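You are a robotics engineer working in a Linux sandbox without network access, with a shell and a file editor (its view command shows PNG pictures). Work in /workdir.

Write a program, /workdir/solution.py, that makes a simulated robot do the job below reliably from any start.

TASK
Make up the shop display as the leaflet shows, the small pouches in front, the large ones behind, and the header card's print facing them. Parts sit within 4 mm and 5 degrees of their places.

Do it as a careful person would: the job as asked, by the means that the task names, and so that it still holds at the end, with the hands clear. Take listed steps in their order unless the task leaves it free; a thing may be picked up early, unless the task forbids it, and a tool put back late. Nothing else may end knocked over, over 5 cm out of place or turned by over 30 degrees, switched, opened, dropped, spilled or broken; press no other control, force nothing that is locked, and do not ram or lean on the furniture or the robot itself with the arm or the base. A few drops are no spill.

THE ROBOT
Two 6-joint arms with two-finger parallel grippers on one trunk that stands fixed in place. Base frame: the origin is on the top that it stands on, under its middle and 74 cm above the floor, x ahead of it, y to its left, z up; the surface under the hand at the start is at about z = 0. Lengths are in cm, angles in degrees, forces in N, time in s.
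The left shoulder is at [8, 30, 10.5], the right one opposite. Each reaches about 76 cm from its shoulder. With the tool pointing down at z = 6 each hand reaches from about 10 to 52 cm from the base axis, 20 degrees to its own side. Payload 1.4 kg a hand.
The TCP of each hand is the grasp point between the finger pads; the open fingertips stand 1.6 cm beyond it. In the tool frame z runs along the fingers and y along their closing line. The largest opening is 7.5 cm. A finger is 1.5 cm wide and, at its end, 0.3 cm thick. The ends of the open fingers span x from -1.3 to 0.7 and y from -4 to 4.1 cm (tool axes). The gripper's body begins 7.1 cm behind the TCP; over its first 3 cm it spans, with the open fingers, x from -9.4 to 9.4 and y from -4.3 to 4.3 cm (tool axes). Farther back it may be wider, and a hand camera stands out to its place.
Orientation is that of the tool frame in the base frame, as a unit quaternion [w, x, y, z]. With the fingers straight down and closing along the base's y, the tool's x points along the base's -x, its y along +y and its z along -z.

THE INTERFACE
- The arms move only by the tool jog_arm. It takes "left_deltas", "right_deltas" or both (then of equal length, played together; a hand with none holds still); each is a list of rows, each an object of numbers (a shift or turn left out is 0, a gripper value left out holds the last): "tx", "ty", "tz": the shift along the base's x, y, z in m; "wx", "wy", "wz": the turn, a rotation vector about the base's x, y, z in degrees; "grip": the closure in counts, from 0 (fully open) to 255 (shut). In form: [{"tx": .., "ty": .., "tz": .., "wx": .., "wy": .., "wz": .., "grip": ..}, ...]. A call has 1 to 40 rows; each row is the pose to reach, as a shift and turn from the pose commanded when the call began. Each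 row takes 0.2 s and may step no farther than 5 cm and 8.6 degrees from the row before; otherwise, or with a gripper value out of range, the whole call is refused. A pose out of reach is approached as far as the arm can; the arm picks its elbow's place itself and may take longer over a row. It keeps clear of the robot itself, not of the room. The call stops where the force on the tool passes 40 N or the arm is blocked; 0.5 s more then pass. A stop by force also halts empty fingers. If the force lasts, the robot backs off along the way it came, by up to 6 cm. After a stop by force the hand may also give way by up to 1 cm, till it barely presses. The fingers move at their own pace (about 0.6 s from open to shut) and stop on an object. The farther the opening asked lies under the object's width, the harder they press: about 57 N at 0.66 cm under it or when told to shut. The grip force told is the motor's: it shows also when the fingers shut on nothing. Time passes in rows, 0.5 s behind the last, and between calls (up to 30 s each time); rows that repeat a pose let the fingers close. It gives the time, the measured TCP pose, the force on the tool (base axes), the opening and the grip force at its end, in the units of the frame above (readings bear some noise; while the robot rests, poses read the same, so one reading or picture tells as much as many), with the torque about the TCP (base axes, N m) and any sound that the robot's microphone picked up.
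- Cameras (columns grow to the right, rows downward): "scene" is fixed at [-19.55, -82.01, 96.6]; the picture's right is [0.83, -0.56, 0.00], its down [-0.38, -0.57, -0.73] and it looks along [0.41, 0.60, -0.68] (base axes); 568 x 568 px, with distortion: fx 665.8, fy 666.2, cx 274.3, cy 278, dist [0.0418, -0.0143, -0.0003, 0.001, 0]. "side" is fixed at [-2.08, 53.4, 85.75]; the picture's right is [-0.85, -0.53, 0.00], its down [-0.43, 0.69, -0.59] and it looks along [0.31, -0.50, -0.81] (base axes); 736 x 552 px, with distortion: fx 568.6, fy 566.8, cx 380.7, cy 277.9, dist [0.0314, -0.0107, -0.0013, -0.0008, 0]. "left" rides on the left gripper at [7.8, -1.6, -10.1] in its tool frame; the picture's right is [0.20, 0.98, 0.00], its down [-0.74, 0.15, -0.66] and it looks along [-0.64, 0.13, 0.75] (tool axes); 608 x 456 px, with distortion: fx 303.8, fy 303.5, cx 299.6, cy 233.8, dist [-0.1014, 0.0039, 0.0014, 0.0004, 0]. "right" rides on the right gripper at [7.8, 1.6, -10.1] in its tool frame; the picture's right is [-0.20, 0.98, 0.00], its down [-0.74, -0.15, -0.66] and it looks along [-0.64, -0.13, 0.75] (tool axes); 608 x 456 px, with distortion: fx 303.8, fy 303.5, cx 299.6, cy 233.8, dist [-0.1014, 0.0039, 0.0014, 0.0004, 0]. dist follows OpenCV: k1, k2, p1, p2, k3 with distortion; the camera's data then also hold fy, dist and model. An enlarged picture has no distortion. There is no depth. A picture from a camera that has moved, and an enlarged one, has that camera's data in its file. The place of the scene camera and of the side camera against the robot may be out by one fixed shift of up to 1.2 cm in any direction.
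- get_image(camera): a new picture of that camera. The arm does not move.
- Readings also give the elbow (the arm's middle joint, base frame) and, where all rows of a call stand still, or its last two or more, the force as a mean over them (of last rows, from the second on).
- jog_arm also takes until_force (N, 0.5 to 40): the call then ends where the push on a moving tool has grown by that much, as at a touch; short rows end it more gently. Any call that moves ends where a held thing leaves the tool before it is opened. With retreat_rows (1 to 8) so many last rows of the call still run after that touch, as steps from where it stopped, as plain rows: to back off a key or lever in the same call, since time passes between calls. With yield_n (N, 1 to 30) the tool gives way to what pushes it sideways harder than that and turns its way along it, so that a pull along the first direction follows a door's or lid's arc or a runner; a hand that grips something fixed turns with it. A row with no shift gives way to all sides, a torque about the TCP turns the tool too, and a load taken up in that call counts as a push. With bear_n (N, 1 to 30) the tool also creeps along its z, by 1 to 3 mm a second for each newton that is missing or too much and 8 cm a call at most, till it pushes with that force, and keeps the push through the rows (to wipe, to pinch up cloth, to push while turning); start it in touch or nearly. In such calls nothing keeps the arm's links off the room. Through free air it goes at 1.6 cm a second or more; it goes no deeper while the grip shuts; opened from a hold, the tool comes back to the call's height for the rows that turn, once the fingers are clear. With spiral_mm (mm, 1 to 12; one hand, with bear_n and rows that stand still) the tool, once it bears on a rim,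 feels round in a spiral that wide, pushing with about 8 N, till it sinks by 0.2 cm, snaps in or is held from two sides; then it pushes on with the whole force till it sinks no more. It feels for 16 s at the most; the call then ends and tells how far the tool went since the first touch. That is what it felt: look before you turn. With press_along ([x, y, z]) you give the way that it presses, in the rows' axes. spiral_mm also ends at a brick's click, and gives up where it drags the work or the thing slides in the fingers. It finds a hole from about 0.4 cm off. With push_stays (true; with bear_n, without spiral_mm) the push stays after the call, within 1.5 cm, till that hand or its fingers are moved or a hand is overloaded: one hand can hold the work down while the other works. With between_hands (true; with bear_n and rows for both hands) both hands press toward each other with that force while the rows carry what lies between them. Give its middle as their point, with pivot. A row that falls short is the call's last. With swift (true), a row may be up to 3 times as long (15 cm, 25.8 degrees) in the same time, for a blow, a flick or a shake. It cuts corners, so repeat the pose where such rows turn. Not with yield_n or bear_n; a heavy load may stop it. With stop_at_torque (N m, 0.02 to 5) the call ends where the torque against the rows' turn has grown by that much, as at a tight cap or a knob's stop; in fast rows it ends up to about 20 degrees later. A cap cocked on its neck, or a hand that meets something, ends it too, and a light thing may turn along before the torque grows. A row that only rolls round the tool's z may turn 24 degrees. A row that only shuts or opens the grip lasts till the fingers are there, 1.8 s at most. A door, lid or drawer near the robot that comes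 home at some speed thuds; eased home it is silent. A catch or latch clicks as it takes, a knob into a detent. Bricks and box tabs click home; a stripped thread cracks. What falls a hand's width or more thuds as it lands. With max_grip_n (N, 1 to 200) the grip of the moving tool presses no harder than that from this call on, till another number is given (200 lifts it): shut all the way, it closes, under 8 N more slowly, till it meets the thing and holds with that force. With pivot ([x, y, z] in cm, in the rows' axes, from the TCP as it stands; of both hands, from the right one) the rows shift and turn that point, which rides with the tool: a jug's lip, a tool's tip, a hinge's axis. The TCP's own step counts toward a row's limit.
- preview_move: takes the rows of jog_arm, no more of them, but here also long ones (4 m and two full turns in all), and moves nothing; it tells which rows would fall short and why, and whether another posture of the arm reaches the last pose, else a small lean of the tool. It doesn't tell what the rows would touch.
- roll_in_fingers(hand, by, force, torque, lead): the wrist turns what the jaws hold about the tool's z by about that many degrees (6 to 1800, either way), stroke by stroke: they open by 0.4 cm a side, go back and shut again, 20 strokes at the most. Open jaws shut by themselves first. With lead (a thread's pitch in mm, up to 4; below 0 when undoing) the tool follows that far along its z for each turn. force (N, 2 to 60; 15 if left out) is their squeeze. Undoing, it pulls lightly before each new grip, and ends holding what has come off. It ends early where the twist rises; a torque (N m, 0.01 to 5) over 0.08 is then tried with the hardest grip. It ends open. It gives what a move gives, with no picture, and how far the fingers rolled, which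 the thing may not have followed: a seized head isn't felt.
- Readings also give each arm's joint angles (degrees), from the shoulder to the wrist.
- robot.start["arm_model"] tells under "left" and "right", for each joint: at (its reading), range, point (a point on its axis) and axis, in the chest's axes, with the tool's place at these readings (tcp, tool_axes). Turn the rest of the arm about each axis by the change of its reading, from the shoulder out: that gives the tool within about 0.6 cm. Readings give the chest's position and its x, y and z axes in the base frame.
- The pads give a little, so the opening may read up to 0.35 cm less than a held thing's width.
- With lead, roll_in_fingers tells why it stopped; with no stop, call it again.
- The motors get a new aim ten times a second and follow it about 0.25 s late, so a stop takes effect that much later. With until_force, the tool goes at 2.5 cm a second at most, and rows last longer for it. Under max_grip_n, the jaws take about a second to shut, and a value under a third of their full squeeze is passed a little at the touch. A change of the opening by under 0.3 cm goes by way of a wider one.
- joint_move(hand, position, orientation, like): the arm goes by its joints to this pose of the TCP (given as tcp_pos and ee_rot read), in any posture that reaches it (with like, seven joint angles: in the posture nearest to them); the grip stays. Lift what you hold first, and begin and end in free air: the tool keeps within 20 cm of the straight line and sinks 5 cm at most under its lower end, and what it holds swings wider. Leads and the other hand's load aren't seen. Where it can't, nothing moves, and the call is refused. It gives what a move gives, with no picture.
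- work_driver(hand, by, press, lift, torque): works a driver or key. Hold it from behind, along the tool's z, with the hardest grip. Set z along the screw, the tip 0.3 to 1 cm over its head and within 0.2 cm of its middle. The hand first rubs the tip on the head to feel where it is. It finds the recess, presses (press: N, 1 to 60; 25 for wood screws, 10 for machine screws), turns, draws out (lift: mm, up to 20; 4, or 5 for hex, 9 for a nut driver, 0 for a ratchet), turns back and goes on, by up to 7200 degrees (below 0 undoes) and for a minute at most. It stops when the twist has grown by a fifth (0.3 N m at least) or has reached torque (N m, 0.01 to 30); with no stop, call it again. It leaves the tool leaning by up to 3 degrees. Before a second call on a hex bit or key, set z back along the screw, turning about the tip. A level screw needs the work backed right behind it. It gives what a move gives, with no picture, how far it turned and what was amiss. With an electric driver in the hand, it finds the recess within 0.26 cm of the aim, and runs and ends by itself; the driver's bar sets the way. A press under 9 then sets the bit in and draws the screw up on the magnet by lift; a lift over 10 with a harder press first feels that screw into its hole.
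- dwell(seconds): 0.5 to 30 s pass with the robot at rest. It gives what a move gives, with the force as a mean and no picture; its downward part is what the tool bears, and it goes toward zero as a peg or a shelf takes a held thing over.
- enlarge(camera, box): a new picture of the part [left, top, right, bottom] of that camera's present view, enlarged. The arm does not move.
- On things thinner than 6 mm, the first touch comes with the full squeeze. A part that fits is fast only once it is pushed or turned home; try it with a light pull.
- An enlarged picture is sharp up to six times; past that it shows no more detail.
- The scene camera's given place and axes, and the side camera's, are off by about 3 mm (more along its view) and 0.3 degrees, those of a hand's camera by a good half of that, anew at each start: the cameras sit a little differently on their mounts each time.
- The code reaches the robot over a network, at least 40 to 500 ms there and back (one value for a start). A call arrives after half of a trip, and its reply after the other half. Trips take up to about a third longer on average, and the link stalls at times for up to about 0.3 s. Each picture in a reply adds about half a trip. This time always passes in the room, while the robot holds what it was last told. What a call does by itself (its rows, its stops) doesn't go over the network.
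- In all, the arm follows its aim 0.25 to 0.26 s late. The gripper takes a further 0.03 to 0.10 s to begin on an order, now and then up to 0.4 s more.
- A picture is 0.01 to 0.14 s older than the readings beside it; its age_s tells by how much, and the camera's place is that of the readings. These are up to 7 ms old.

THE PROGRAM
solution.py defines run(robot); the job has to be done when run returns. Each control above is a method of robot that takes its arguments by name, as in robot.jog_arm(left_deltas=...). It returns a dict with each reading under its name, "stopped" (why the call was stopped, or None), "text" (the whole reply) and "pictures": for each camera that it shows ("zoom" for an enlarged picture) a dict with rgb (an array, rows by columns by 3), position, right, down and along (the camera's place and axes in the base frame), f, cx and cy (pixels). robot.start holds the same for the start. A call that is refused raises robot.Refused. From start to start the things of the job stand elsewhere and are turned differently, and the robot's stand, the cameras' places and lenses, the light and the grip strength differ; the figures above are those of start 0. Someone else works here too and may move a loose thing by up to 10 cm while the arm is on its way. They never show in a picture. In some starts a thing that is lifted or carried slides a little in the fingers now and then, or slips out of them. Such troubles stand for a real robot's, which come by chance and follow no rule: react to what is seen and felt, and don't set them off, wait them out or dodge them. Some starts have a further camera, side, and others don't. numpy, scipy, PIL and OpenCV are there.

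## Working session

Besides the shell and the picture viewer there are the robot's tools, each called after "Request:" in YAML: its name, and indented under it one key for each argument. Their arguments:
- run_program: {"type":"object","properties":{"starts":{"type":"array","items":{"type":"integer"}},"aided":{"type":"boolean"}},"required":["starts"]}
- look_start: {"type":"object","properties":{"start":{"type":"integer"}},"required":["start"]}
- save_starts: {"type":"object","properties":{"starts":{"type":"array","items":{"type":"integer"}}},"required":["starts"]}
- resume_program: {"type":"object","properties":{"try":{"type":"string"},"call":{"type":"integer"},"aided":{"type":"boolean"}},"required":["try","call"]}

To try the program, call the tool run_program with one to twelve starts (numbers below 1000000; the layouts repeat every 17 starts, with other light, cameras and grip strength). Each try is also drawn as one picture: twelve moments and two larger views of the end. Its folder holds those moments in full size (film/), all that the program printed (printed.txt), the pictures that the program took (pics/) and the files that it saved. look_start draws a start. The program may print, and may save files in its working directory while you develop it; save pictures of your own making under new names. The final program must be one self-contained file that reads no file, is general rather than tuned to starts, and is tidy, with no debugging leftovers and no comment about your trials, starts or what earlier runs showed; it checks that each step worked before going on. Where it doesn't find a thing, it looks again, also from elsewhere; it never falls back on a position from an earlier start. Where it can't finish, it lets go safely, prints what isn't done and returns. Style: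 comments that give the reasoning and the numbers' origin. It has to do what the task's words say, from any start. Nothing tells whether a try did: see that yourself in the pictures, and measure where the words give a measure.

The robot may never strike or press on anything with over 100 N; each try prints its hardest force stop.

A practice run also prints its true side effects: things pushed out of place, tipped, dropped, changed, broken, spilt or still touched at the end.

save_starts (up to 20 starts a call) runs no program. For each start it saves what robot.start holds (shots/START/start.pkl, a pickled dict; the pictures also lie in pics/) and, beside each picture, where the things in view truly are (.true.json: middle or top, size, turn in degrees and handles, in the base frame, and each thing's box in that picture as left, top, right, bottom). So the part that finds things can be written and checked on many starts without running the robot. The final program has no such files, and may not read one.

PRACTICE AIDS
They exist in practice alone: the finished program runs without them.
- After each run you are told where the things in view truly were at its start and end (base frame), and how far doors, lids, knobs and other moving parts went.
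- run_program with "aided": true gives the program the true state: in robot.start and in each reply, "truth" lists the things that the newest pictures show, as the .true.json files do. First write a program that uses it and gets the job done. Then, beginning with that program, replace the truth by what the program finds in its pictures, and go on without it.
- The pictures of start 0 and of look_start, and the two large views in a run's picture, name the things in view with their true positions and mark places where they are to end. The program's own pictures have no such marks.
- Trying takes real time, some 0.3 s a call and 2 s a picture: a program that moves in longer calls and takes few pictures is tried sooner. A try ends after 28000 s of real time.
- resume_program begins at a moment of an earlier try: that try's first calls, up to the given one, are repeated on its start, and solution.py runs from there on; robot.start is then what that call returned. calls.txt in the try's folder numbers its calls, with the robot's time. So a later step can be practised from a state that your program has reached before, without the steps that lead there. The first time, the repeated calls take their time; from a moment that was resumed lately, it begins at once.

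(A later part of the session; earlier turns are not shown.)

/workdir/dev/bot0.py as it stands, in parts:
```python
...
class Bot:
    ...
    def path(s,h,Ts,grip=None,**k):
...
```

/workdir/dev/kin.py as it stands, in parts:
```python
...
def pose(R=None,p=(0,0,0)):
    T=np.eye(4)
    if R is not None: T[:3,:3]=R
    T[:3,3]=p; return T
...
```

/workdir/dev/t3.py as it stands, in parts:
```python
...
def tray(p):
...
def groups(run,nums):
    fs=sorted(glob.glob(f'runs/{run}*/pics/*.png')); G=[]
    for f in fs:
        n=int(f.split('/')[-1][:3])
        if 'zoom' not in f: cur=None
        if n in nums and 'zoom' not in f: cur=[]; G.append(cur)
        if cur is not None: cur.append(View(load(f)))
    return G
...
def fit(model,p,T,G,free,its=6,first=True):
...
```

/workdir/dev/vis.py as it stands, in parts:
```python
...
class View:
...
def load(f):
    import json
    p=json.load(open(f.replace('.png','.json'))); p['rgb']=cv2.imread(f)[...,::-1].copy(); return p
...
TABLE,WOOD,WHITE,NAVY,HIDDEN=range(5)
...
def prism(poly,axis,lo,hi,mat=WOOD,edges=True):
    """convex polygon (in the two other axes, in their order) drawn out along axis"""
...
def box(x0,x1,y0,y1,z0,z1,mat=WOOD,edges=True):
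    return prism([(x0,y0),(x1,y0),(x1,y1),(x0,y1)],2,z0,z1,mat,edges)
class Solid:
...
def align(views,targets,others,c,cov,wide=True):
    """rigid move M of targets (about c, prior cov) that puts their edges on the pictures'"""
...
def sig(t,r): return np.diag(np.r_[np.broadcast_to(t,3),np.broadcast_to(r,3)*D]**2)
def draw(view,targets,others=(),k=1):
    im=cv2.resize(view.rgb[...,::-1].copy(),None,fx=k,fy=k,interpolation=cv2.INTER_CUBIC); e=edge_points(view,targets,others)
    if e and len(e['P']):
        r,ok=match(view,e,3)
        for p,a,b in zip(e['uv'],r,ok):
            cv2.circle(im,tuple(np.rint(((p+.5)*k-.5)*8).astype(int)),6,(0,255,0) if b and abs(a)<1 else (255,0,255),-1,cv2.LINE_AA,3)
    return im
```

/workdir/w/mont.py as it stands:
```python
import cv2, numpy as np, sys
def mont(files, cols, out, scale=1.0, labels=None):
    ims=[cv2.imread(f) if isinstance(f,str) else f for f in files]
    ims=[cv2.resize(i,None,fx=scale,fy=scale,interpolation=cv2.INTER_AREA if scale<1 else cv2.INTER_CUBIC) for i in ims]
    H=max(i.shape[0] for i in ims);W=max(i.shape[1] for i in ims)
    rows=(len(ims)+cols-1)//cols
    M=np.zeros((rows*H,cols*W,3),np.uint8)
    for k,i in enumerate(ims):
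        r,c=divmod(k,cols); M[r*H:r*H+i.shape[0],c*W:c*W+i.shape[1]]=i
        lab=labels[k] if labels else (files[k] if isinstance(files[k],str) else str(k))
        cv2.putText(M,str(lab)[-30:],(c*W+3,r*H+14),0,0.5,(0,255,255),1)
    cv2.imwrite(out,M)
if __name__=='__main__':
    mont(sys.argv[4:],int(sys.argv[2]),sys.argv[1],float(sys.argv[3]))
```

Request:
run_program:
  starts: [0,1,2,4,7,8,10,12,13,14,15]
  aided: true

```text
start 0: the program ran to its end; ended at 18 s after 14 calls; force stops 0; side effects: none; picture: runs/009_start0/film.png
truly, at the start (base frame, cm): display tray middle [33.4, 1.2, 2.2], turned -5.0 degrees; short divider middle [18.9, 31.1, 2.7], turned -90.0 degrees; short divider middle [22.5, 31.1, 2.7], turned -90.0 degrees; short divider middle [26.1, 31.1, 2.7], turned -90.0 degrees; long divider middle [29.7, 31.1, 2.7], turned -90.0 degrees; long divider middle [33.3, 31.2, 2.7], turned -90.0 degrees; header card middle [37.3, 31.2, 9.1], turned -90.0 degrees; small blue pouch middle [20.6, -36.2, 3.6], turned -84.0 degrees; small orange pouch middle [31.2, -25.9, 3.6], turned -100.0 degrees; small red pouch middle [14.1, -15.2, 3.6], turned -110.0 degrees; small green pouch middle [21.1, -17.5, 3.6], turned -93.0 degrees; medium blue pouch middle [31.4, -36.8, 4.5], turned -81.0 degrees; medium orange pouch middle [32.8, -18.9, 4.5], turned -77.0 degrees; medium red pouch middle [43.9, -36.1, 4.5], turned -74.0 degrees; medium green pouch middle [40.7, -18.0, 4.5], turned -87.0 degrees; large blue pouch middle [38.6, -25.5, 5.5], turned -89.0 degrees
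truly, at the end (base frame, cm): display tray middle [33.4, 1.2, 2.2], turned -5.0 degrees; short divider middle [18.9, 31.1, 2.7], turned -90.0 degrees; short divider middle [22.5, 31.1, 2.7], turned -90.0 degrees; short divider middle [26.1, 31.1, 2.7], turned -90.0 degrees; long divider middle [29.7, 31.1, 2.7], turned -90.0 degrees; long divider middle [33.3, 31.2, 2.7], turned -90.0 degrees; header card middle [37.3, 31.2, 9.1], turned -90.0 degrees; small blue pouch middle [20.6, -36.2, 3.6], turned -84.0 degrees; small orange pouch middle [31.2, -25.9, 3.6], turned -100.0 degrees; small red pouch middle [14.1, -15.2, 3.6], turned -110.0 degrees; small green pouch middle [21.1, -17.5, 3.6], turned -93.0 degrees; medium blue pouch middle [31.4, -36.8, 4.5], turned -81.0 degrees; medium orange pouch middle [32.8, -18.9, 4.5], turned -77.0 degrees; medium red pouch middle [43.9, -36.1, 4.5], turned -74.0 degrees; medium green pouch middle [40.7, -18.0, 4.5], turned -87.0 degrees; large blue pouch middle [38.7, -25.7, 5.4], turned -88.0 degrees

start 1: the program ran to its end; ended at 17 s after 14 calls; force stops 0; side effects: none; picture: runs/009_start1/film.png
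truly, at the start (base frame, cm): display tray middle [30.4, 11.6, 2.2], turned 92.0 degrees; short divider middle [19.3, 39.7, 2.7], turned -88.0 degrees; short divider middle [22.9, 39.8, 2.7], turned -88.0 degrees; short divider middle [26.5, 40.0, 2.7], turned -88.0 degrees; long divider middle [30.1, 40.1, 2.7], turned -88.0 degrees; long divider middle [33.7, 40.2, 2.7], turned -88.0 degrees; header card middle [37.8, 40.3, 9.0], turned -88.0 degrees; small blue pouch middle [22.2, -24.4, 3.6], turned -96.0 degrees; small orange pouch middle [32.7, -16.4, 3.6], turned -79.0 degrees; small red pouch middle [21.3, -8.2, 3.6], turned -129.0 degrees; small green pouch middle [25.2, -16.8, 3.6], turned -53.0 degrees; medium blue pouch middle [32.0, -27.1, 4.5], turned -91.0 degrees; medium orange pouch middle [32.5, -7.1, 4.5], turned -61.0 degrees; medium red pouch middle [38.7, -23.6, 4.5], turned -69.0 degrees; medium green pouch middle [40.6, -6.6, 4.5], turned -69.0 degrees; large blue pouch middle [40.3, -15.6, 5.4], turned -84.0 degrees
truly, at the end (base frame, cm): display tray middle [30.4, 11.6, 2.2], turned 92.0 degrees; short divider middle [19.3, 39.7, 2.7], turned -88.0 degrees; short divider middle [22.9, 39.8, 2.7], turned -88.0 degrees; short divider middle [26.5, 40.0, 2.7], turned -88.0 degrees; long divider middle [30.1, 40.1, 2.7], turned -88.0 degrees; long divider middle [33.7, 40.2, 2.7], turned -88.0 degrees; header card middle [37.8, 40.3, 9.0], turned -88.0 degrees; small blue pouch middle [22.2, -24.4, 3.6], turned -96.0 degrees; small orange pouch middle [32.7, -16.4, 3.6], turned -79.0 degrees; small red pouch middle [21.3, -8.2, 3.6], turned -129.0 degrees; small green pouch middle [25.2, -16.8, 3.6], turned -53.0 degrees; medium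 blue pouch middle [32.0, -27.1, 4.5], turned -91.0 degrees; medium orange pouch middle [32.5, -7.1, 4.5], turned -61.0 degrees; medium red pouch middle [38.7, -23.6, 4.5], turned -69.0 degrees; medium green pouch middle [40.6, -6.6, 4.5], turned -69.0 degrees; large blue pouch middle [40.3, -15.6, 5.4], turned -84.0 degrees

start 2: the program ran to its end; ended at 13 s after 14 calls; force stops 0; side effects: none; picture: runs/009_start2/film.png
truly, at the start (base frame, cm): display tray middle [31.9, 12.6, 2.2], turned -96.0 degrees; short divider middle [27.2, 42.2, 2.7], turned -73.0 degrees; short divider middle [30.6, 43.2, 2.7], turned -73.0 degrees; short divider middle [34.1, 44.3, 2.7], turned -73.0 degrees; long divider middle [37.5, 45.4, 2.7], turned -73.0 degrees; long divider middle [40.9, 46.5, 2.7], turned -73.0 degrees; header card middle [44.7, 47.7, 9.1], turned -73.0 degrees; small blue pouch middle [13.3, -18.9, 3.6], turned -78.0 degrees; small orange pouch middle [31.8, -20.7, 3.6], turned -51.0 degrees; small red pouch middle [15.9, 0.8, 3.6], turned -103.0 degrees; small green pouch middle [24.5, -14.9, 3.6], turned -79.0 degrees; medium blue pouch middle [32.3, -28.7, 4.5], turned -91.0 degrees; medium orange pouch middle [31.8, -7.3, 4.5], turned -59.0 degrees; medium red pouch middle [39.5, -27.0, 4.5], turned -74.0 degrees; medium green pouch middle [39.1, -5.7, 4.5], turned -90.0 degrees; large blue pouch middle [41.0, -17.2, 5.4], turned -90.0 degrees
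truly, at the end (base frame, cm): display tray middle [31.9, 12.6, 2.2], turned -96.0 degrees; short divider middle [27.2, 42.2, 2.7], turned -73.0 degrees; short divider middle [30.6, 43.2, 2.7], turned -73.0 degrees; short divider middle [34.1, 44.3, 2.7], turned -73.0 degrees; long divider middle [37.5, 45.4, 2.7], turned -73.0 degrees; long divider middle [40.9, 46.5, 2.7], turned -73.0 degrees; header card middle [44.7, 47.7, 9.1], turned -73.0 degrees; small blue pouch middle [13.3, -18.9, 3.6], turned -78.0 degrees; small orange pouch middle [31.8, -20.7, 3.6], turned -51.0 degrees; small red pouch middle [15.9, 0.8, 3.6], turned -103.0 degrees; small green pouch middle [24.5, -14.9, 3.6], turned -79.0 degrees; medium blue pouch middle [32.3, -28.7, 4.5], turned -91.0 degrees; medium orange pouch middle [31.8, -7.3, 4.5], turned -59.0 degrees; medium red pouch middle [39.5, -27.0, 4.5], turned -74.0 degrees; medium green pouch middle [39.1, -5.7, 4.5], turned -90.0 degrees; large blue pouch middle [41.0, -17.2, 5.4], turned -90.0 degrees

start 4: the program ran to its end; ended at 18 s after 14 calls; force stops 0; side effects: none; picture: runs/009_start4/film.png
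truly, at the start (base frame, cm): display tray middle [28.6, 23.7, 2.2], turned 179.0 degrees; short divider middle [15.6, 58.4, 2.7], turned -115.0 degrees; short divider middle [18.8, 56.9, 2.7], turned -115.0 degrees; short divider middle [22.1, 55.4, 2.7], turned -115.0 degrees; long divider middle [25.4, 53.9, 2.7], turned -115.0 degrees; long divider middle [28.6, 52.4, 2.7], turned -115.0 degrees; header card middle [32.2, 50.8, 9.1], turned -115.0 degrees; small blue pouch middle [14.3, -14.0, 3.6], turned -56.0 degrees; small orange pouch middle [31.4, -7.7, 3.6], turned -80.0 degrees; small red pouch middle [16.4, 8.5, 3.6], turned -123.0 degrees; small green pouch middle [17.4, -3.6, 3.6], turned -106.0 degrees; medium blue pouch middle [31.4, -15.1, 4.5], turned -99.0 degrees; medium orange pouch middle [31.6, 0.9, 4.5], turned 81.0 degrees; medium red pouch middle [48.0, -15.1, 4.5], turned -62.0 degrees; medium green pouch middle [31.7, 7.6, 4.5], turned -85.0 degrees; large blue pouch middle [40.7, -6.1, 5.4], turned -85.0 degrees
truly, at the end (base frame, cm): display tray middle [28.6, 23.7, 2.2], turned 179.0 degrees; short divider middle [15.6, 58.4, 2.7], turned -115.0 degrees; short divider middle [18.8, 56.9, 2.7], turned -115.0 degrees; short divider middle [22.1, 55.4, 2.7], turned -115.0 degrees; long divider middle [25.4, 53.9, 2.7], turned -115.0 degrees; long divider middle [28.6, 52.4, 2.7], turned -115.0 degrees; header card middle [32.2, 50.8, 9.1], turned -115.0 degrees; small blue pouch middle [14.3, -14.0, 3.6], turned -56.0 degrees; small orange pouch middle [31.4, -7.7, 3.6], turned -80.0 degrees; small red pouch middle [16.4, 8.5, 3.6], turned -123.0 degrees; small green pouch middle [17.4, -3.6, 3.6], turned -106.0 degrees;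 medium blue pouch middle [31.4, -15.1, 4.5], turned -99.0 degrees; medium orange pouch middle [31.6, 0.9, 4.5], turned 81.0 degrees; medium red pouch middle [48.0, -15.1, 4.5], turned -62.0 degrees; medium green pouch middle [31.7, 7.6, 4.5], turned -85.0 degrees; large blue pouch middle [40.7, -6.1, 5.4], turned -85.0 degrees

start 7: the program ran to its end; ended at 16 s after 14 calls; force stops 0; side effects: none; picture: runs/009_start7/film.png
truly, at the start (base frame, cm): display tray middle [36.0, 20.6, 2.2], turned -47.0 degrees; short divider middle [55.2, 50.2, 2.7], turned -142.0 degrees; short divider middle [57.4, 47.4, 2.7], turned -142.0 degrees; short divider middle [59.6, 44.5, 2.7], turned -142.0 degrees; long divider middle [61.8, 41.7, 2.7], turned -142.0 degrees; long divider middle [64.0, 38.8, 2.7], turned -142.0 degrees; header card middle [66.4, 35.7, 9.1], turned -142.0 degrees; small blue pouch middle [3.9, 11.9, 3.6], turned -103.0 degrees; small orange pouch middle [17.9, 0.3, 3.6], turned -130.0 degrees; small red pouch middle [21.1, 13.2, 3.6], turned -148.0 degrees; small green pouch middle [13.7, 7.8, 3.6], turned -94.0 degrees; medium blue pouch middle [11.8, -5.8, 4.5], turned -103.0 degrees; medium orange pouch middle [26.4, 8.4, 4.5], turned -126.0 degrees; medium red pouch middle [15.3, -12.3, 4.5], turned -142.0 degrees; medium green pouch middle [30.2, 0.4, 4.5], turned -115.0 degrees; large blue pouch middle [24.0, -3.1, 5.4], turned -136.0 degrees
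truly, at the end (base frame, cm): display tray middle [36.0, 20.6, 2.2], turned -47.0 degrees; short divider middle [55.2, 50.2, 2.7], turned -142.0 degrees; short divider middle [57.4, 47.4, 2.7], turned -142.0 degrees; short divider middle [59.6, 44.5, 2.7], turned -142.0 degrees; long divider middle [61.8, 41.7, 2.7], turned -142.0 degrees; long divider middle [64.0, 38.8, 2.7], turned -142.0 degrees; header card middle [66.4, 35.7, 9.1], turned -142.0 degrees; small blue pouch middle [3.9, 11.9, 3.6], turned -103.0 degrees; small orange pouch middle [17.9, 0.3, 3.6], turned -130.0 degrees; small red pouch middle [21.1, 13.2, 3.6], turned -148.0 degrees; small green pouch middle [13.7, 7.8, 3.6], turned -94.0 degrees; medium blue pouch middle [11.8, -5.8, 4.5], turned -103.0 degrees; medium orange pouch middle [26.4, 8.4, 4.5], turned -126.0 degrees; medium red pouch middle [15.3, -12.3, 4.5], turned -142.0 degrees; medium green pouch middle [30.2, 0.4, 4.5], turned -115.0 degrees; large blue pouch middle [24.0, -3.1, 5.4], turned -136.0 degrees

start 8: the program ran to its end; ended at 12 s after 14 calls; force stops 0; side effects: none; picture: runs/009_start8/film.png
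truly, at the start (base frame, cm): display tray middle [32.5, 0.8, 2.2], turned -91.0 degrees; short divider middle [19.8, 29.6, 2.7], turned -73.0 degrees; short divider middle [23.3, 30.6, 2.7], turned -73.0 degrees; short divider middle [26.7, 31.7, 2.7], turned -73.0 degrees; long divider middle [30.1, 32.8, 2.7], turned -73.0 degrees; long divider middle [33.6, 33.8, 2.7], turned -73.0 degrees; header card middle [37.4, 35.0, 9.1], turned -73.0 degrees; small blue pouch middle [16.1, -23.7, 3.6], turned -95.0 degrees; small orange pouch middle [34.1, -29.4, 3.6], turned -54.0 degrees; small red pouch middle [23.6, -18.0, 3.6], turned -110.0 degrees; small green pouch middle [24.3, -28.6, 3.6], turned -33.0 degrees; medium blue pouch middle [31.1, -38.6, 4.5], turned -98.0 degrees; medium orange pouch middle [31.3, -18.3, 4.5], turned -88.0 degrees; medium red pouch middle [38.6, -37.8, 4.5], turned -69.0 degrees; medium green pouch middle [39.6, -17.0, 4.5], turned -80.0 degrees; large blue pouch middle [41.5, -25.7, 5.4], turned -71.0 degrees
truly, at the end (base frame, cm): display tray middle [32.5, 0.8, 2.2], turned -91.0 degrees; short divider middle [19.8, 29.6, 2.7], turned -73.0 degrees; short divider middle [23.3, 30.6, 2.7], turned -73.0 degrees; short divider middle [26.7, 31.7, 2.7], turned -73.0 degrees; long divider middle [30.1, 32.8, 2.7], turned -73.0 degrees; long divider middle [33.6, 33.8, 2.7], turned -73.0 degrees; header card middle [37.4, 35.0, 9.1], turned -73.0 degrees; small blue pouch middle [16.1, -23.7, 3.6], turned -95.0 degrees; small orange pouch middle [34.1, -29.4, 3.6], turned -54.0 degrees; small red pouch middle [23.6, -18.0, 3.6], turned -110.0 degrees; small green pouch middle [24.3, -28.6, 3.6], turned -33.0 degrees; medium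 blue pouch middle [31.1, -38.6, 4.5], turned -98.0 degrees; medium orange pouch middle [31.3, -18.3, 4.5], turned -88.0 degrees; medium red pouch middle [38.6, -37.8, 4.5], turned -69.0 degrees; medium green pouch middle [39.6, -17.0, 4.5], turned -80.0 degrees; large blue pouch middle [41.5, -25.7, 5.4], turned -71.0 degrees

start 10: the program ran to its end; ended at 15 s after 14 calls; force stops 0; side effects: none; picture: runs/009_start10/film.png
truly, at the start (base frame, cm): display tray middle [29.5, 5.8, 2.2], turned -163.0 degrees; short divider middle [15.6, 39.3, 2.7], turned -82.0 degrees; short divider middle [19.2, 39.8, 2.7], turned -82.0 degrees; short divider middle [22.7, 40.3, 2.7], turned -82.0 degrees; long divider middle [26.3, 40.8, 2.7], turned -82.0 degrees; long divider middle [29.9, 41.4, 2.7], turned -82.0 degrees; header card middle [33.8, 41.9, 9.1], turned -82.0 degrees; small blue pouch middle [12.0, -17.5, 3.6], turned -83.0 degrees; small orange pouch middle [28.4, -22.9, 3.6], turned -83.0 degrees; small red pouch middle [8.8, -5.9, 3.6], turned -149.0 degrees; small green pouch middle [18.8, -12.4, 3.6], turned -85.0 degrees; medium blue pouch middle [26.8, -30.7, 4.5], turned -81.0 degrees; medium orange pouch middle [27.0, -14.4, 4.5], turned -63.0 degrees; medium red pouch middle [33.9, -32.5, 4.5], turned -78.0 degrees; medium green pouch middle [35.4, -14.2, 4.5], turned 100.0 degrees; large blue pouch middle [34.9, -22.4, 5.4], turned -79.0 degrees
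truly, at the end (base frame, cm): display tray middle [29.5, 5.8, 2.2], turned -163.0 degrees; short divider middle [15.6, 39.3, 2.7], turned -82.0 degrees; short divider middle [19.2, 39.8, 2.7], turned -82.0 degrees; short divider middle [22.7, 40.3, 2.7], turned -82.0 degrees; long divider middle [26.3, 40.8, 2.7], turned -82.0 degrees; long divider middle [29.9, 41.4, 2.7], turned -82.0 degrees; header card middle [33.8, 41.9, 9.1], turned -82.0 degrees; small blue pouch middle [12.0, -17.5, 3.6], turned -83.0 degrees; small orange pouch middle [28.4, -22.9, 3.6], turned -83.0 degrees; small red pouch middle [8.8, -5.9, 3.6], turned -149.0 degrees; small green pouch middle [18.8, -12.4, 3.6], turned -85.0 degrees; medium blue pouch middle [26.8, -30.7, 4.5], turned -81.0 degrees; medium orange pouch middle [27.0, -14.4, 4.5], turned -63.0 degrees; medium red pouch middle [33.9, -32.5, 4.5], turned -78.0 degrees; medium green pouch middle [35.4, -14.2, 4.5], turned 100.0 degrees; large blue pouch middle [34.9, -22.4, 5.4], turned -79.0 degrees

start 12: the program ran to its end; ended at 18 s after 14 calls; force stops 0; side effects: none; picture: runs/009_start12/film.png
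truly, at the start (base frame, cm): display tray middle [31.0, 1.7, 2.2], turned 154.0 degrees; short divider middle [18.2, 29.2, 2.7], turned -77.0 degrees; short divider middle [21.7, 30.0, 2.7], turned -77.0 degrees; short divider middle [25.2, 30.8, 2.7], turned -77.0 degrees; long divider middle [28.7, 31.6, 2.7], turned -77.0 degrees; long divider middle [32.3, 32.4, 2.7], turned -77.0 degrees; header card middle [36.1, 33.3, 9.1], turned -77.0 degrees; small blue pouch middle [24.8, -36.1, 3.6], turned -97.0 degrees; small orange pouch middle [31.5, -27.4, 3.6], turned -77.0 degrees; small red pouch middle [22.8, -18.3, 3.6], turned -101.0 degrees; small green pouch middle [15.5, -25.9, 3.6], turned -46.0 degrees; medium blue pouch middle [32.5, -38.2, 4.5], turned -67.0 degrees; medium orange pouch middle [32.7, -19.6, 4.5], turned -82.0 degrees; medium red pouch middle [46.7, -27.6, 4.5], turned -71.0 degrees; medium green pouch middle [40.0, -18.3, 4.5], turned -79.0 degrees; large blue pouch middle [39.8, -26.1, 5.4], turned -87.0 degrees
truly, at the end (base frame, cm): display tray middle [31.0, 1.7, 2.2], turned 154.0 degrees; short divider middle [18.2, 29.2, 2.7], turned -77.0 degrees; short divider middle [21.7, 30.0, 2.7], turned -77.0 degrees; short divider middle [25.2, 30.8, 2.7], turned -77.0 degrees; long divider middle [28.7, 31.6, 2.7], turned -77.0 degrees; long divider middle [32.3, 32.4, 2.7], turned -77.0 degrees; header card middle [36.1, 33.3, 9.1], turned -77.0 degrees; small blue pouch middle [24.8, -36.1, 3.6], turned -97.0 degrees; small orange pouch middle [31.5, -27.4, 3.6], turned -77.0 degrees; small red pouch middle [22.8, -18.3, 3.6], turned -101.0 degrees; small green pouch middle [15.5, -25.9, 3.6], turned -46.0 degrees; medium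 blue pouch middle [32.5, -38.2, 4.5], turned -67.0 degrees; medium orange pouch middle [32.7, -19.6, 4.5], turned -82.0 degrees; medium red pouch middle [46.7, -27.6, 4.5], turned -71.0 degrees; medium green pouch middle [40.0, -18.3, 4.5], turned -79.0 degrees; large blue pouch middle [39.8, -26.1, 5.4], turned -87.0 degrees

start 13: the program ran to its end; ended at 19 s after 14 calls; force stops 0; side effects: none; picture: runs/009_start13/film.png
truly, at the start (base frame, cm): display tray middle [38.2, 20.7, 2.2], turned -89.0 degrees; short divider middle [12.4, 47.1, 2.7], turned -58.0 degrees; short divider middle [15.4, 49.1, 2.7], turned -58.0 degrees; short divider middle [18.5, 51.0, 2.7], turned -58.0 degrees; long divider middle [21.5, 52.9, 2.7], turned -58.0 degrees; long divider middle [24.6, 54.8, 2.7], turned -58.0 degrees; header card middle [27.9, 56.9, 9.1], turned -58.0 degrees; small blue pouch middle [15.0, -15.3, 3.6], turned -84.0 degrees; small orange pouch middle [32.1, -7.0, 3.6], turned 47.0 degrees; small red pouch middle [14.2, 5.3, 3.6], turned -131.0 degrees; small green pouch middle [24.3, -3.2, 3.6], turned -63.0 degrees; medium blue pouch middle [32.8, -15.8, 4.5], turned -92.0 degrees; medium orange pouch middle [21.9, 9.4, 4.5], turned -95.0 degrees; medium red pouch middle [39.1, -14.6, 4.5], turned -94.0 degrees; medium green pouch middle [34.8, 2.5, 4.5], turned 109.0 degrees; large blue pouch middle [40.4, -7.3, 5.4], turned -1.0 degrees
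truly, at the end (base frame, cm): display tray middle [38.2, 20.7, 2.2], turned -89.0 degrees; short divider middle [12.4, 47.1, 2.7], turned -58.0 degrees; short divider middle [15.4, 49.1, 2.7], turned -58.0 degrees; short divider middle [18.5, 51.0, 2.7], turned -58.0 degrees; long divider middle [21.5, 52.9, 2.7], turned -58.0 degrees; long divider middle [24.6, 54.8, 2.7], turned -58.0 degrees; header card middle [27.9, 56.9, 9.1], turned -58.0 degrees; small blue pouch middle [15.0, -15.3, 3.6], turned -84.0 degrees; small orange pouch middle [32.1, -7.0, 3.6], turned 47.0 degrees; small red pouch middle [14.2, 5.3, 3.6], turned -131.0 degrees; small green pouch middle [24.3, -3.2, 3.6], turned -63.0 degrees; medium blue pouch middle [32.8, -15.8, 4.5], turned -92.0 degrees; medium orange pouch middle [21.9, 9.4, 4.5], turned -95.0 degrees; medium red pouch middle [39.1, -14.6, 4.5], turned -94.0 degrees; medium green pouch middle [34.8, 2.5, 4.5], turned 109.0 degrees; large blue pouch middle [40.4, -7.3, 5.4], turned -1.0 degrees

start 14: the program ran to its end; ended at 17 s after 14 calls; force stops 0; side effects: none; picture: runs/009_start14/film.png
truly, at the start (base frame, cm): display tray middle [27.7, 20.8, 2.2], turned 9.0 degrees; short divider middle [14.0, 54.7, 2.7], turned -111.0 degrees; short divider middle [17.3, 53.4, 2.7], turned -111.0 degrees; short divider middle [20.7, 52.1, 2.7], turned -111.0 degrees; long divider middle [24.0, 50.8, 2.7], turned -111.0 degrees; long divider middle [27.4, 49.5, 2.7], turned -111.0 degrees; header card middle [31.1, 48.1, 9.1], turned -111.0 degrees; small blue pouch middle [14.8, -12.6, 3.6], turned -63.0 degrees; small orange pouch middle [32.0, -8.3, 3.6], turned -75.0 degrees; small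 red pouch middle [17.0, 2.3, 3.6], turned -107.0 degrees; small green pouch middle [20.2, -4.9, 3.6], turned -83.0 degrees; medium blue pouch middle [32.2, -16.5, 4.5], turned -87.0 degrees; medium orange pouch middle [31.6, 1.9, 4.5], turned -76.0 degrees; medium red pouch middle [40.5, -14.3, 4.5], turned -114.0 degrees; medium green pouch middle [39.1, 3.0, 4.5], turned 64.0 degrees; large blue pouch middle [40.1, -4.2, 5.4], turned 88.0 degrees
truly, at the end (base frame, cm): display tray middle [27.7, 20.8, 2.2], turned 9.0 degrees; short divider middle [2.7, 51.1, 2.7], turned -53.0 degrees; short divider middle [5.6, 53.2, 2.7], turned -53.0 degrees; short divider middle [8.5, 55.3, 2.7], turned -53.0 degrees; long divider middle [11.4, 57.5, 2.7], turned -53.0 degrees; long divider middle [14.3, 59.6, 2.7], turned -53.0 degrees; header card middle [16.9, 61.6, 9.1], turned -53.0 degrees; small blue pouch middle [14.8, -12.6, 3.6], turned -63.0 degrees; small orange pouch middle [32.0, -8.3, 3.6], turned -75.0 degrees; small red pouch middle [17.0, 2.3, 3.6], turned -107.0 degrees; small green pouch middle [20.2, -4.9, 3.6], turned -83.0 degrees; medium blue pouch middle [32.2, -16.5, 4.5], turned -87.0 degrees; medium orange pouch middle [31.6, 1.9, 4.5], turned -76.0 degrees; medium red pouch middle [40.5, -14.3, 4.5], turned -114.0 degrees; medium green pouch middle [39.1, 3.0, 4.5], turned 64.0 degrees; large blue pouch middle [40.1, -4.2, 5.4], turned 88.0 degrees

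start 15: the program ran to its end; ended at 12 s after 14 calls; force stops 0; side effects: none; picture: runs/009_start15/film.png
truly, at the start (base frame, cm): display tray middle [33.2, 22.5, 2.2], turned -85.0 degrees; short divider middle [20.4, 48.8, 2.7], turned -71.0 degrees; short divider middle [23.8, 50.0, 2.7], turned -71.0 degrees; short divider middle [27.2, 51.2, 2.7], turned -71.0 degrees; long divider middle [30.6, 52.4, 2.7], turned -71.0 degrees; long divider middle [34.0, 53.6, 2.7], turned -71.0 degrees; header card middle [37.8, 54.9, 9.1], turned -71.0 degrees; small blue pouch middle [13.5, -13.8, 3.6], turned -40.0 degrees; small orange pouch middle [31.2, -4.8, 3.6], turned -85.0 degrees; small red pouch middle [17.2, 3.9, 3.6], turned -96.0 degrees; small green pouch middle [22.0, -6.4, 3.6], turned -100.0 degrees; medium blue pouch middle [31.2, -18.0, 4.5], turned -80.0 degrees; medium orange pouch middle [32.0, 2.1, 4.5], turned -77.0 degrees; medium red pouch middle [39.1, -15.6, 4.5], turned -94.0 degrees; medium green pouch middle [38.3, 2.7, 4.5], turned -90.0 degrees; large blue pouch middle [39.0, -5.9, 5.4], turned -83.0 degrees
truly, at the end (base frame, cm): display tray middle [33.2, 22.5, 2.2], turned -85.0 degrees; short divider middle [20.4, 48.8, 2.7], turned -71.0 degrees; short divider middle [23.8, 50.0, 2.7], turned -71.0 degrees; short divider middle [27.2, 51.2, 2.7], turned -71.0 degrees; long divider middle [30.6, 52.4, 2.7], turned -71.0 degrees; long divider middle [34.0, 53.6, 2.7], turned -71.0 degrees; header card middle [37.8, 54.9, 9.1], turned -71.0 degrees; small blue pouch middle [13.5, -13.8, 3.6], turned -40.0 degrees; small orange pouch middle [31.2, -4.8, 3.6], turned -85.0 degrees; small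 red pouch middle [17.2, 3.9, 3.6], turned -96.0 degrees; small green pouch middle [22.0, -6.4, 3.6], turned -100.0 degrees; medium blue pouch middle [31.2, -18.0, 4.5], turned -80.0 degrees; medium orange pouch middle [32.0, 2.1, 4.5], turned -77.0 degrees; medium red pouch middle [39.1, -15.6, 4.5], turned -94.0 degrees; medium green pouch middle [38.3, 2.7, 4.5], turned -90.0 degrees; large blue pouch middle [39.0, -5.9, 5.4], turned -83.0 degrees
```

```bash
cd /workdir
ls runs/009_start14/film; python w/mont.py w/a.png 4 0.6 $(ls runs/009_start14/film/*.png | sed -n '3,6p') $(for s in 0 1 4 7 8 12 13 14; do ls runs/009_start$s/pics/*_scene.png | tail -1; done)
```

```text
00_0s.png
01_0s.png
02_5s.png
03_5s.png
04_5s.png
05_12s.png
06_12s.png
07_15s.png
08_15s.png
09_15s.png
10_17s.png
11_17s.png
```

View /workdir/w/a.png

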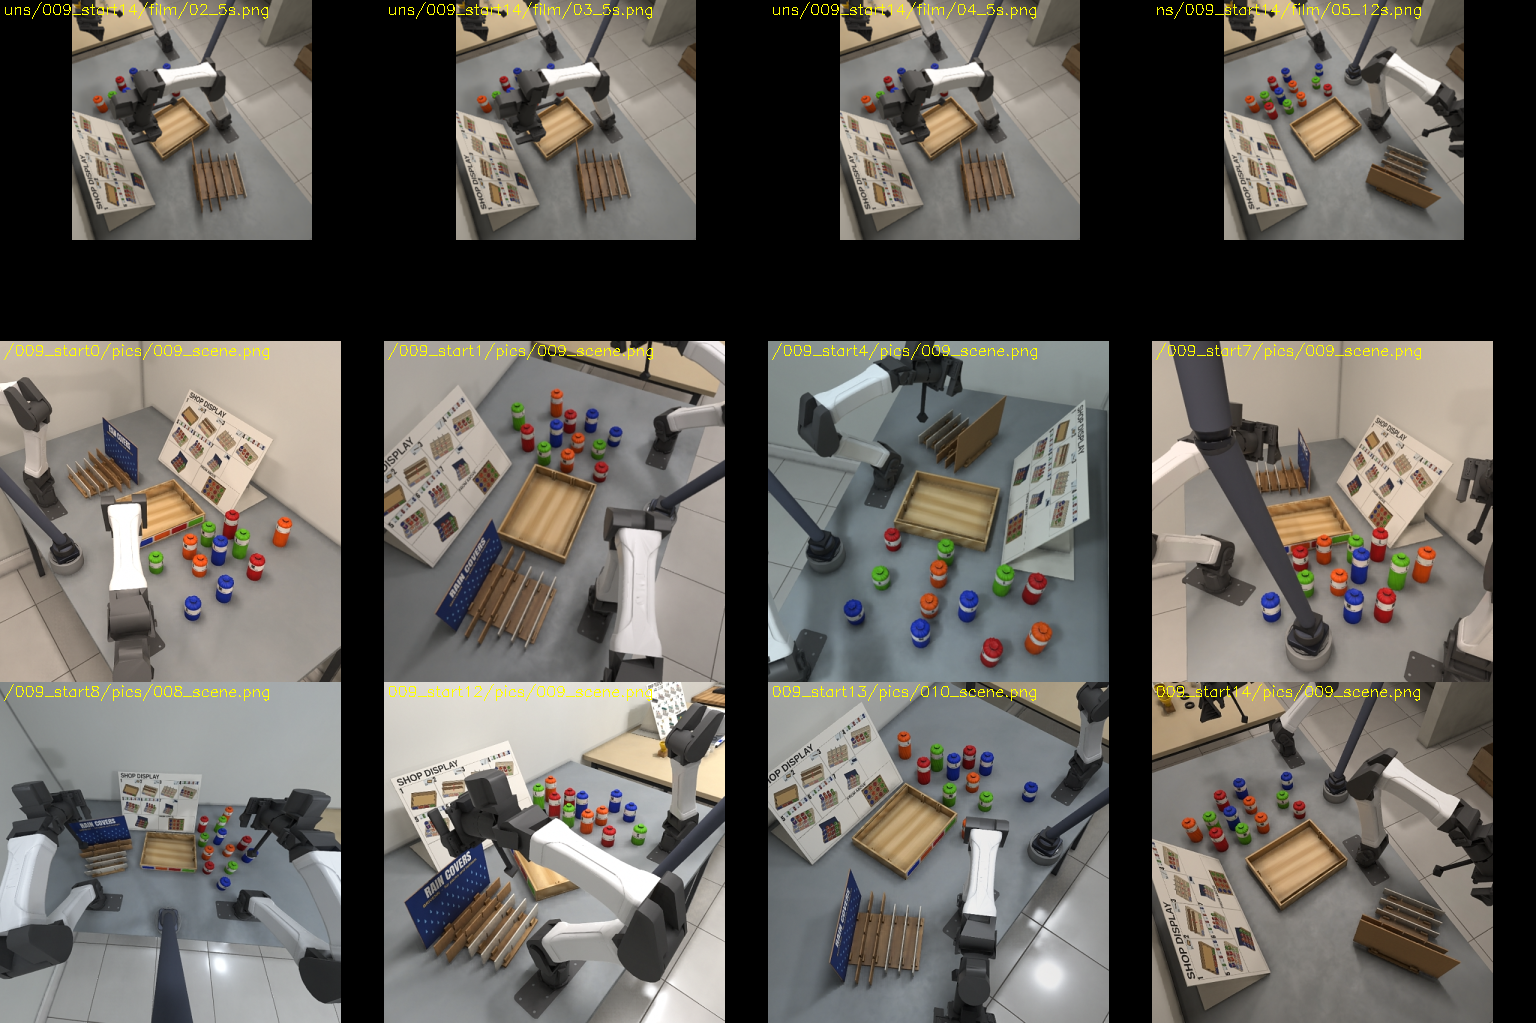

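```bash
cd /workdir
cat > dev/t4.py <<'E'
import sys; sys.path.insert(0,'dev'); sys.path.insert(0,'.')
from t3 import *
def truth(s):
    return pickle.load(open(f'runs/009_start{s}/log.pkl','rb'))[-1]['truth']
def planar(t): return pose(rz(t['yaw']*D),t['centre'][:2]+[0])
def zooms(s,k):
    fs=sorted(glob.glob(f'runs/009_start{s}/pics/*.png'))[4:]
    return [View(load(fs[i+1+k])) for i,f in enumerate(fs) if 'zoom' not in f and i+1+k<len(fs) and 'zoom' in fs[i+1+k]]
def slotted(L,xs,up,mat,p):
    h=3.8; g=p['g']; c=p['sc']; ch=p['sch']; dp=p['dp']; Z=(lambda z:z) if up else (lambda z:h-z)
    P=[box(-L,L,-.15,.15,*sorted([Z(0),Z(h-dp)]),mat)]; e=[-L]+list(xs)+[L]
    for a,b in zip(e,e[1:]):
        l=[(a,h),(a,h-dp)] if a==-L else [(a+g+c,h),(a+g,h-ch),(a+g,h-dp)]
        r=[(b,h-dp),(b,h)] if b==L else [(b-g,h-dp),(b-g,h-ch),(b-g-c,h)]
        P.append(prism([(x,Z(z)) for x,z in l+r],1,-.15,.15,mat))
    return P
def shift(P,d): return [(N,dd+N@d,m,[(a+d,b+d) for a,b in E]) for N,dd,m,E in P]
def rack(p):
    P=[box(-p['bx'],p['bx'],p['y0'],p['y1'],0,.8)]
    for i in range(6):
        y=(i-2.5)*3.6
        for sx in (-1,1):
            for sy in (-1,1): P.append(box(*sorted([sx*p['k0'],sx*p['k1']]),*sorted([y+sy*p['kg'],y+sy*p['kt']]),.8,p['kh']))
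        if i<3: P+=shift(slotted(p['Ls'],[-p['xs'],p['xs']],False,WHITE,p),np.array([0,y,.8]))
        elif i<5: P+=shift(slotted(p['Ll'],[-p['xl'],0,p['xl']],True,WOOD,p),np.array([0,y,.8]))
    P.append(prism([(8.85,.8),(9.15,.8),(9.15+p['lean'],17.3),(8.85+p['lean'],17.3)],0,-12.6,12.6,NAVY))
    return Solid(P)
if __name__=='__main__':
    import t3
    p=dict(W=10.45,w=.6,c=.27,ch=.45,i0=9.15,i1=9.45,H2=4.4,c2=.22,g1=-3.517,g2=2.817,ro=.6,ri=.2,H3=4.4,c3=.25,ch3=.45,rd=.6)
    G=[]; T=np.eye(4)
    for s in (0,1,2,4,7,8,10,13,14,15):
        Tt=planar(truth(s)[0])
        for v in zooms(s,0):
            M,C,g,fr=align([v],[(tray(p),Tt)],[],Tt[:3,3],sig(1,.5)); v.T=inv(Tt)@inv(M)@v.T
            if fr>.7: G.append([v])
    print(len(G)); fit(tray,p,T,G,['W','w','i0','i1','H2','g1','g2','H3','rd'],3,False)
    p=dict(g=.2,sc=.25,sch=.4,dp=1.95,bx=7,y0=-10.3,y1=10.3,k0=4.6,k1=6.4,kg=.2,kt=.7,kh=2.1,Ls=9.4,Ll=12.7,xs=3.167,xl=6.4,lean=.9)
    G=groups('006',(4,10))+groups('008',(26,34)); T=pose(rz(-83.2*D),[36.2,45.0,0])
    fit(rack,p,T,G,list(p),7)
    mont([draw(G[i][j],[(rack(p),T)]) for i,j in ((0,1),(0,2),(1,0),(2,1),(2,2),(3,1))],3,'w/a.png')
E
python dev/t4.py | sed 's/\[0\.[0-9]*, .*\] {/{/' | awk 'NR<=5||NR>=11'
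```

```text
13
{'W': 10.446, 'w': 0.579, 'i0': 9.11, 'i1': 9.467, 'H2': 4.442, 'g1': -3.543, 'g2': 2.832, 'H3': 4.416, 'rd': 0.586}
{'W': 10.448, 'w': 0.576, 'i0': 9.105, 'i1': 9.47, 'H2': 4.436, 'g1': -3.559, 'g2': 2.833, 'H3': 4.418, 'rd': 0.578}
{'W': 10.448, 'w': 0.576, 'i0': 9.105, 'i1': 9.471, 'H2': 4.435, 'g1': -3.565, 'g2': 2.834, 'H3': 4.42, 'rd': 0.575}
[0.007 0.006 0.015 0.009 0.013 0.019 0.019 0.026 0.018]
{'g': 0.185, 'sc': 0.205, 'sch': 0.439, 'dp': 1.974, 'bx': 7.067, 'y0': -10.218, 'y1': 10.3, 'k0': 4.65, 'k1': 6.504, 'kg': 0.436, 'kt': 0.793, 'kh': 2.208, 'Ls': 9.411, 'Ll': 12.727, 'xs': 3.207, 'xl': 6.412, 'lean': 0.761}
{'g': 0.185, 'sc': 0.205, 'sch': 0.438, 'dp': 1.974, 'bx': 7.068, 'y0': -10.218, 'y1': 10.3, 'k0': 4.65, 'k1': 6.505, 'kg': 0.437, 'kt': 0.794, 'kh': 2.209, 'Ls': 9.411, 'Ll': 12.727, 'xs': 3.207, 'xl': 6.413, 'lean': 0.759}
[0.006 0.012 0.033 0.014 0.02  0.007 0.1   0.016 0.055 0.01  0.009 0.014 0.008 0.012 0.008 0.01  0.056]
```

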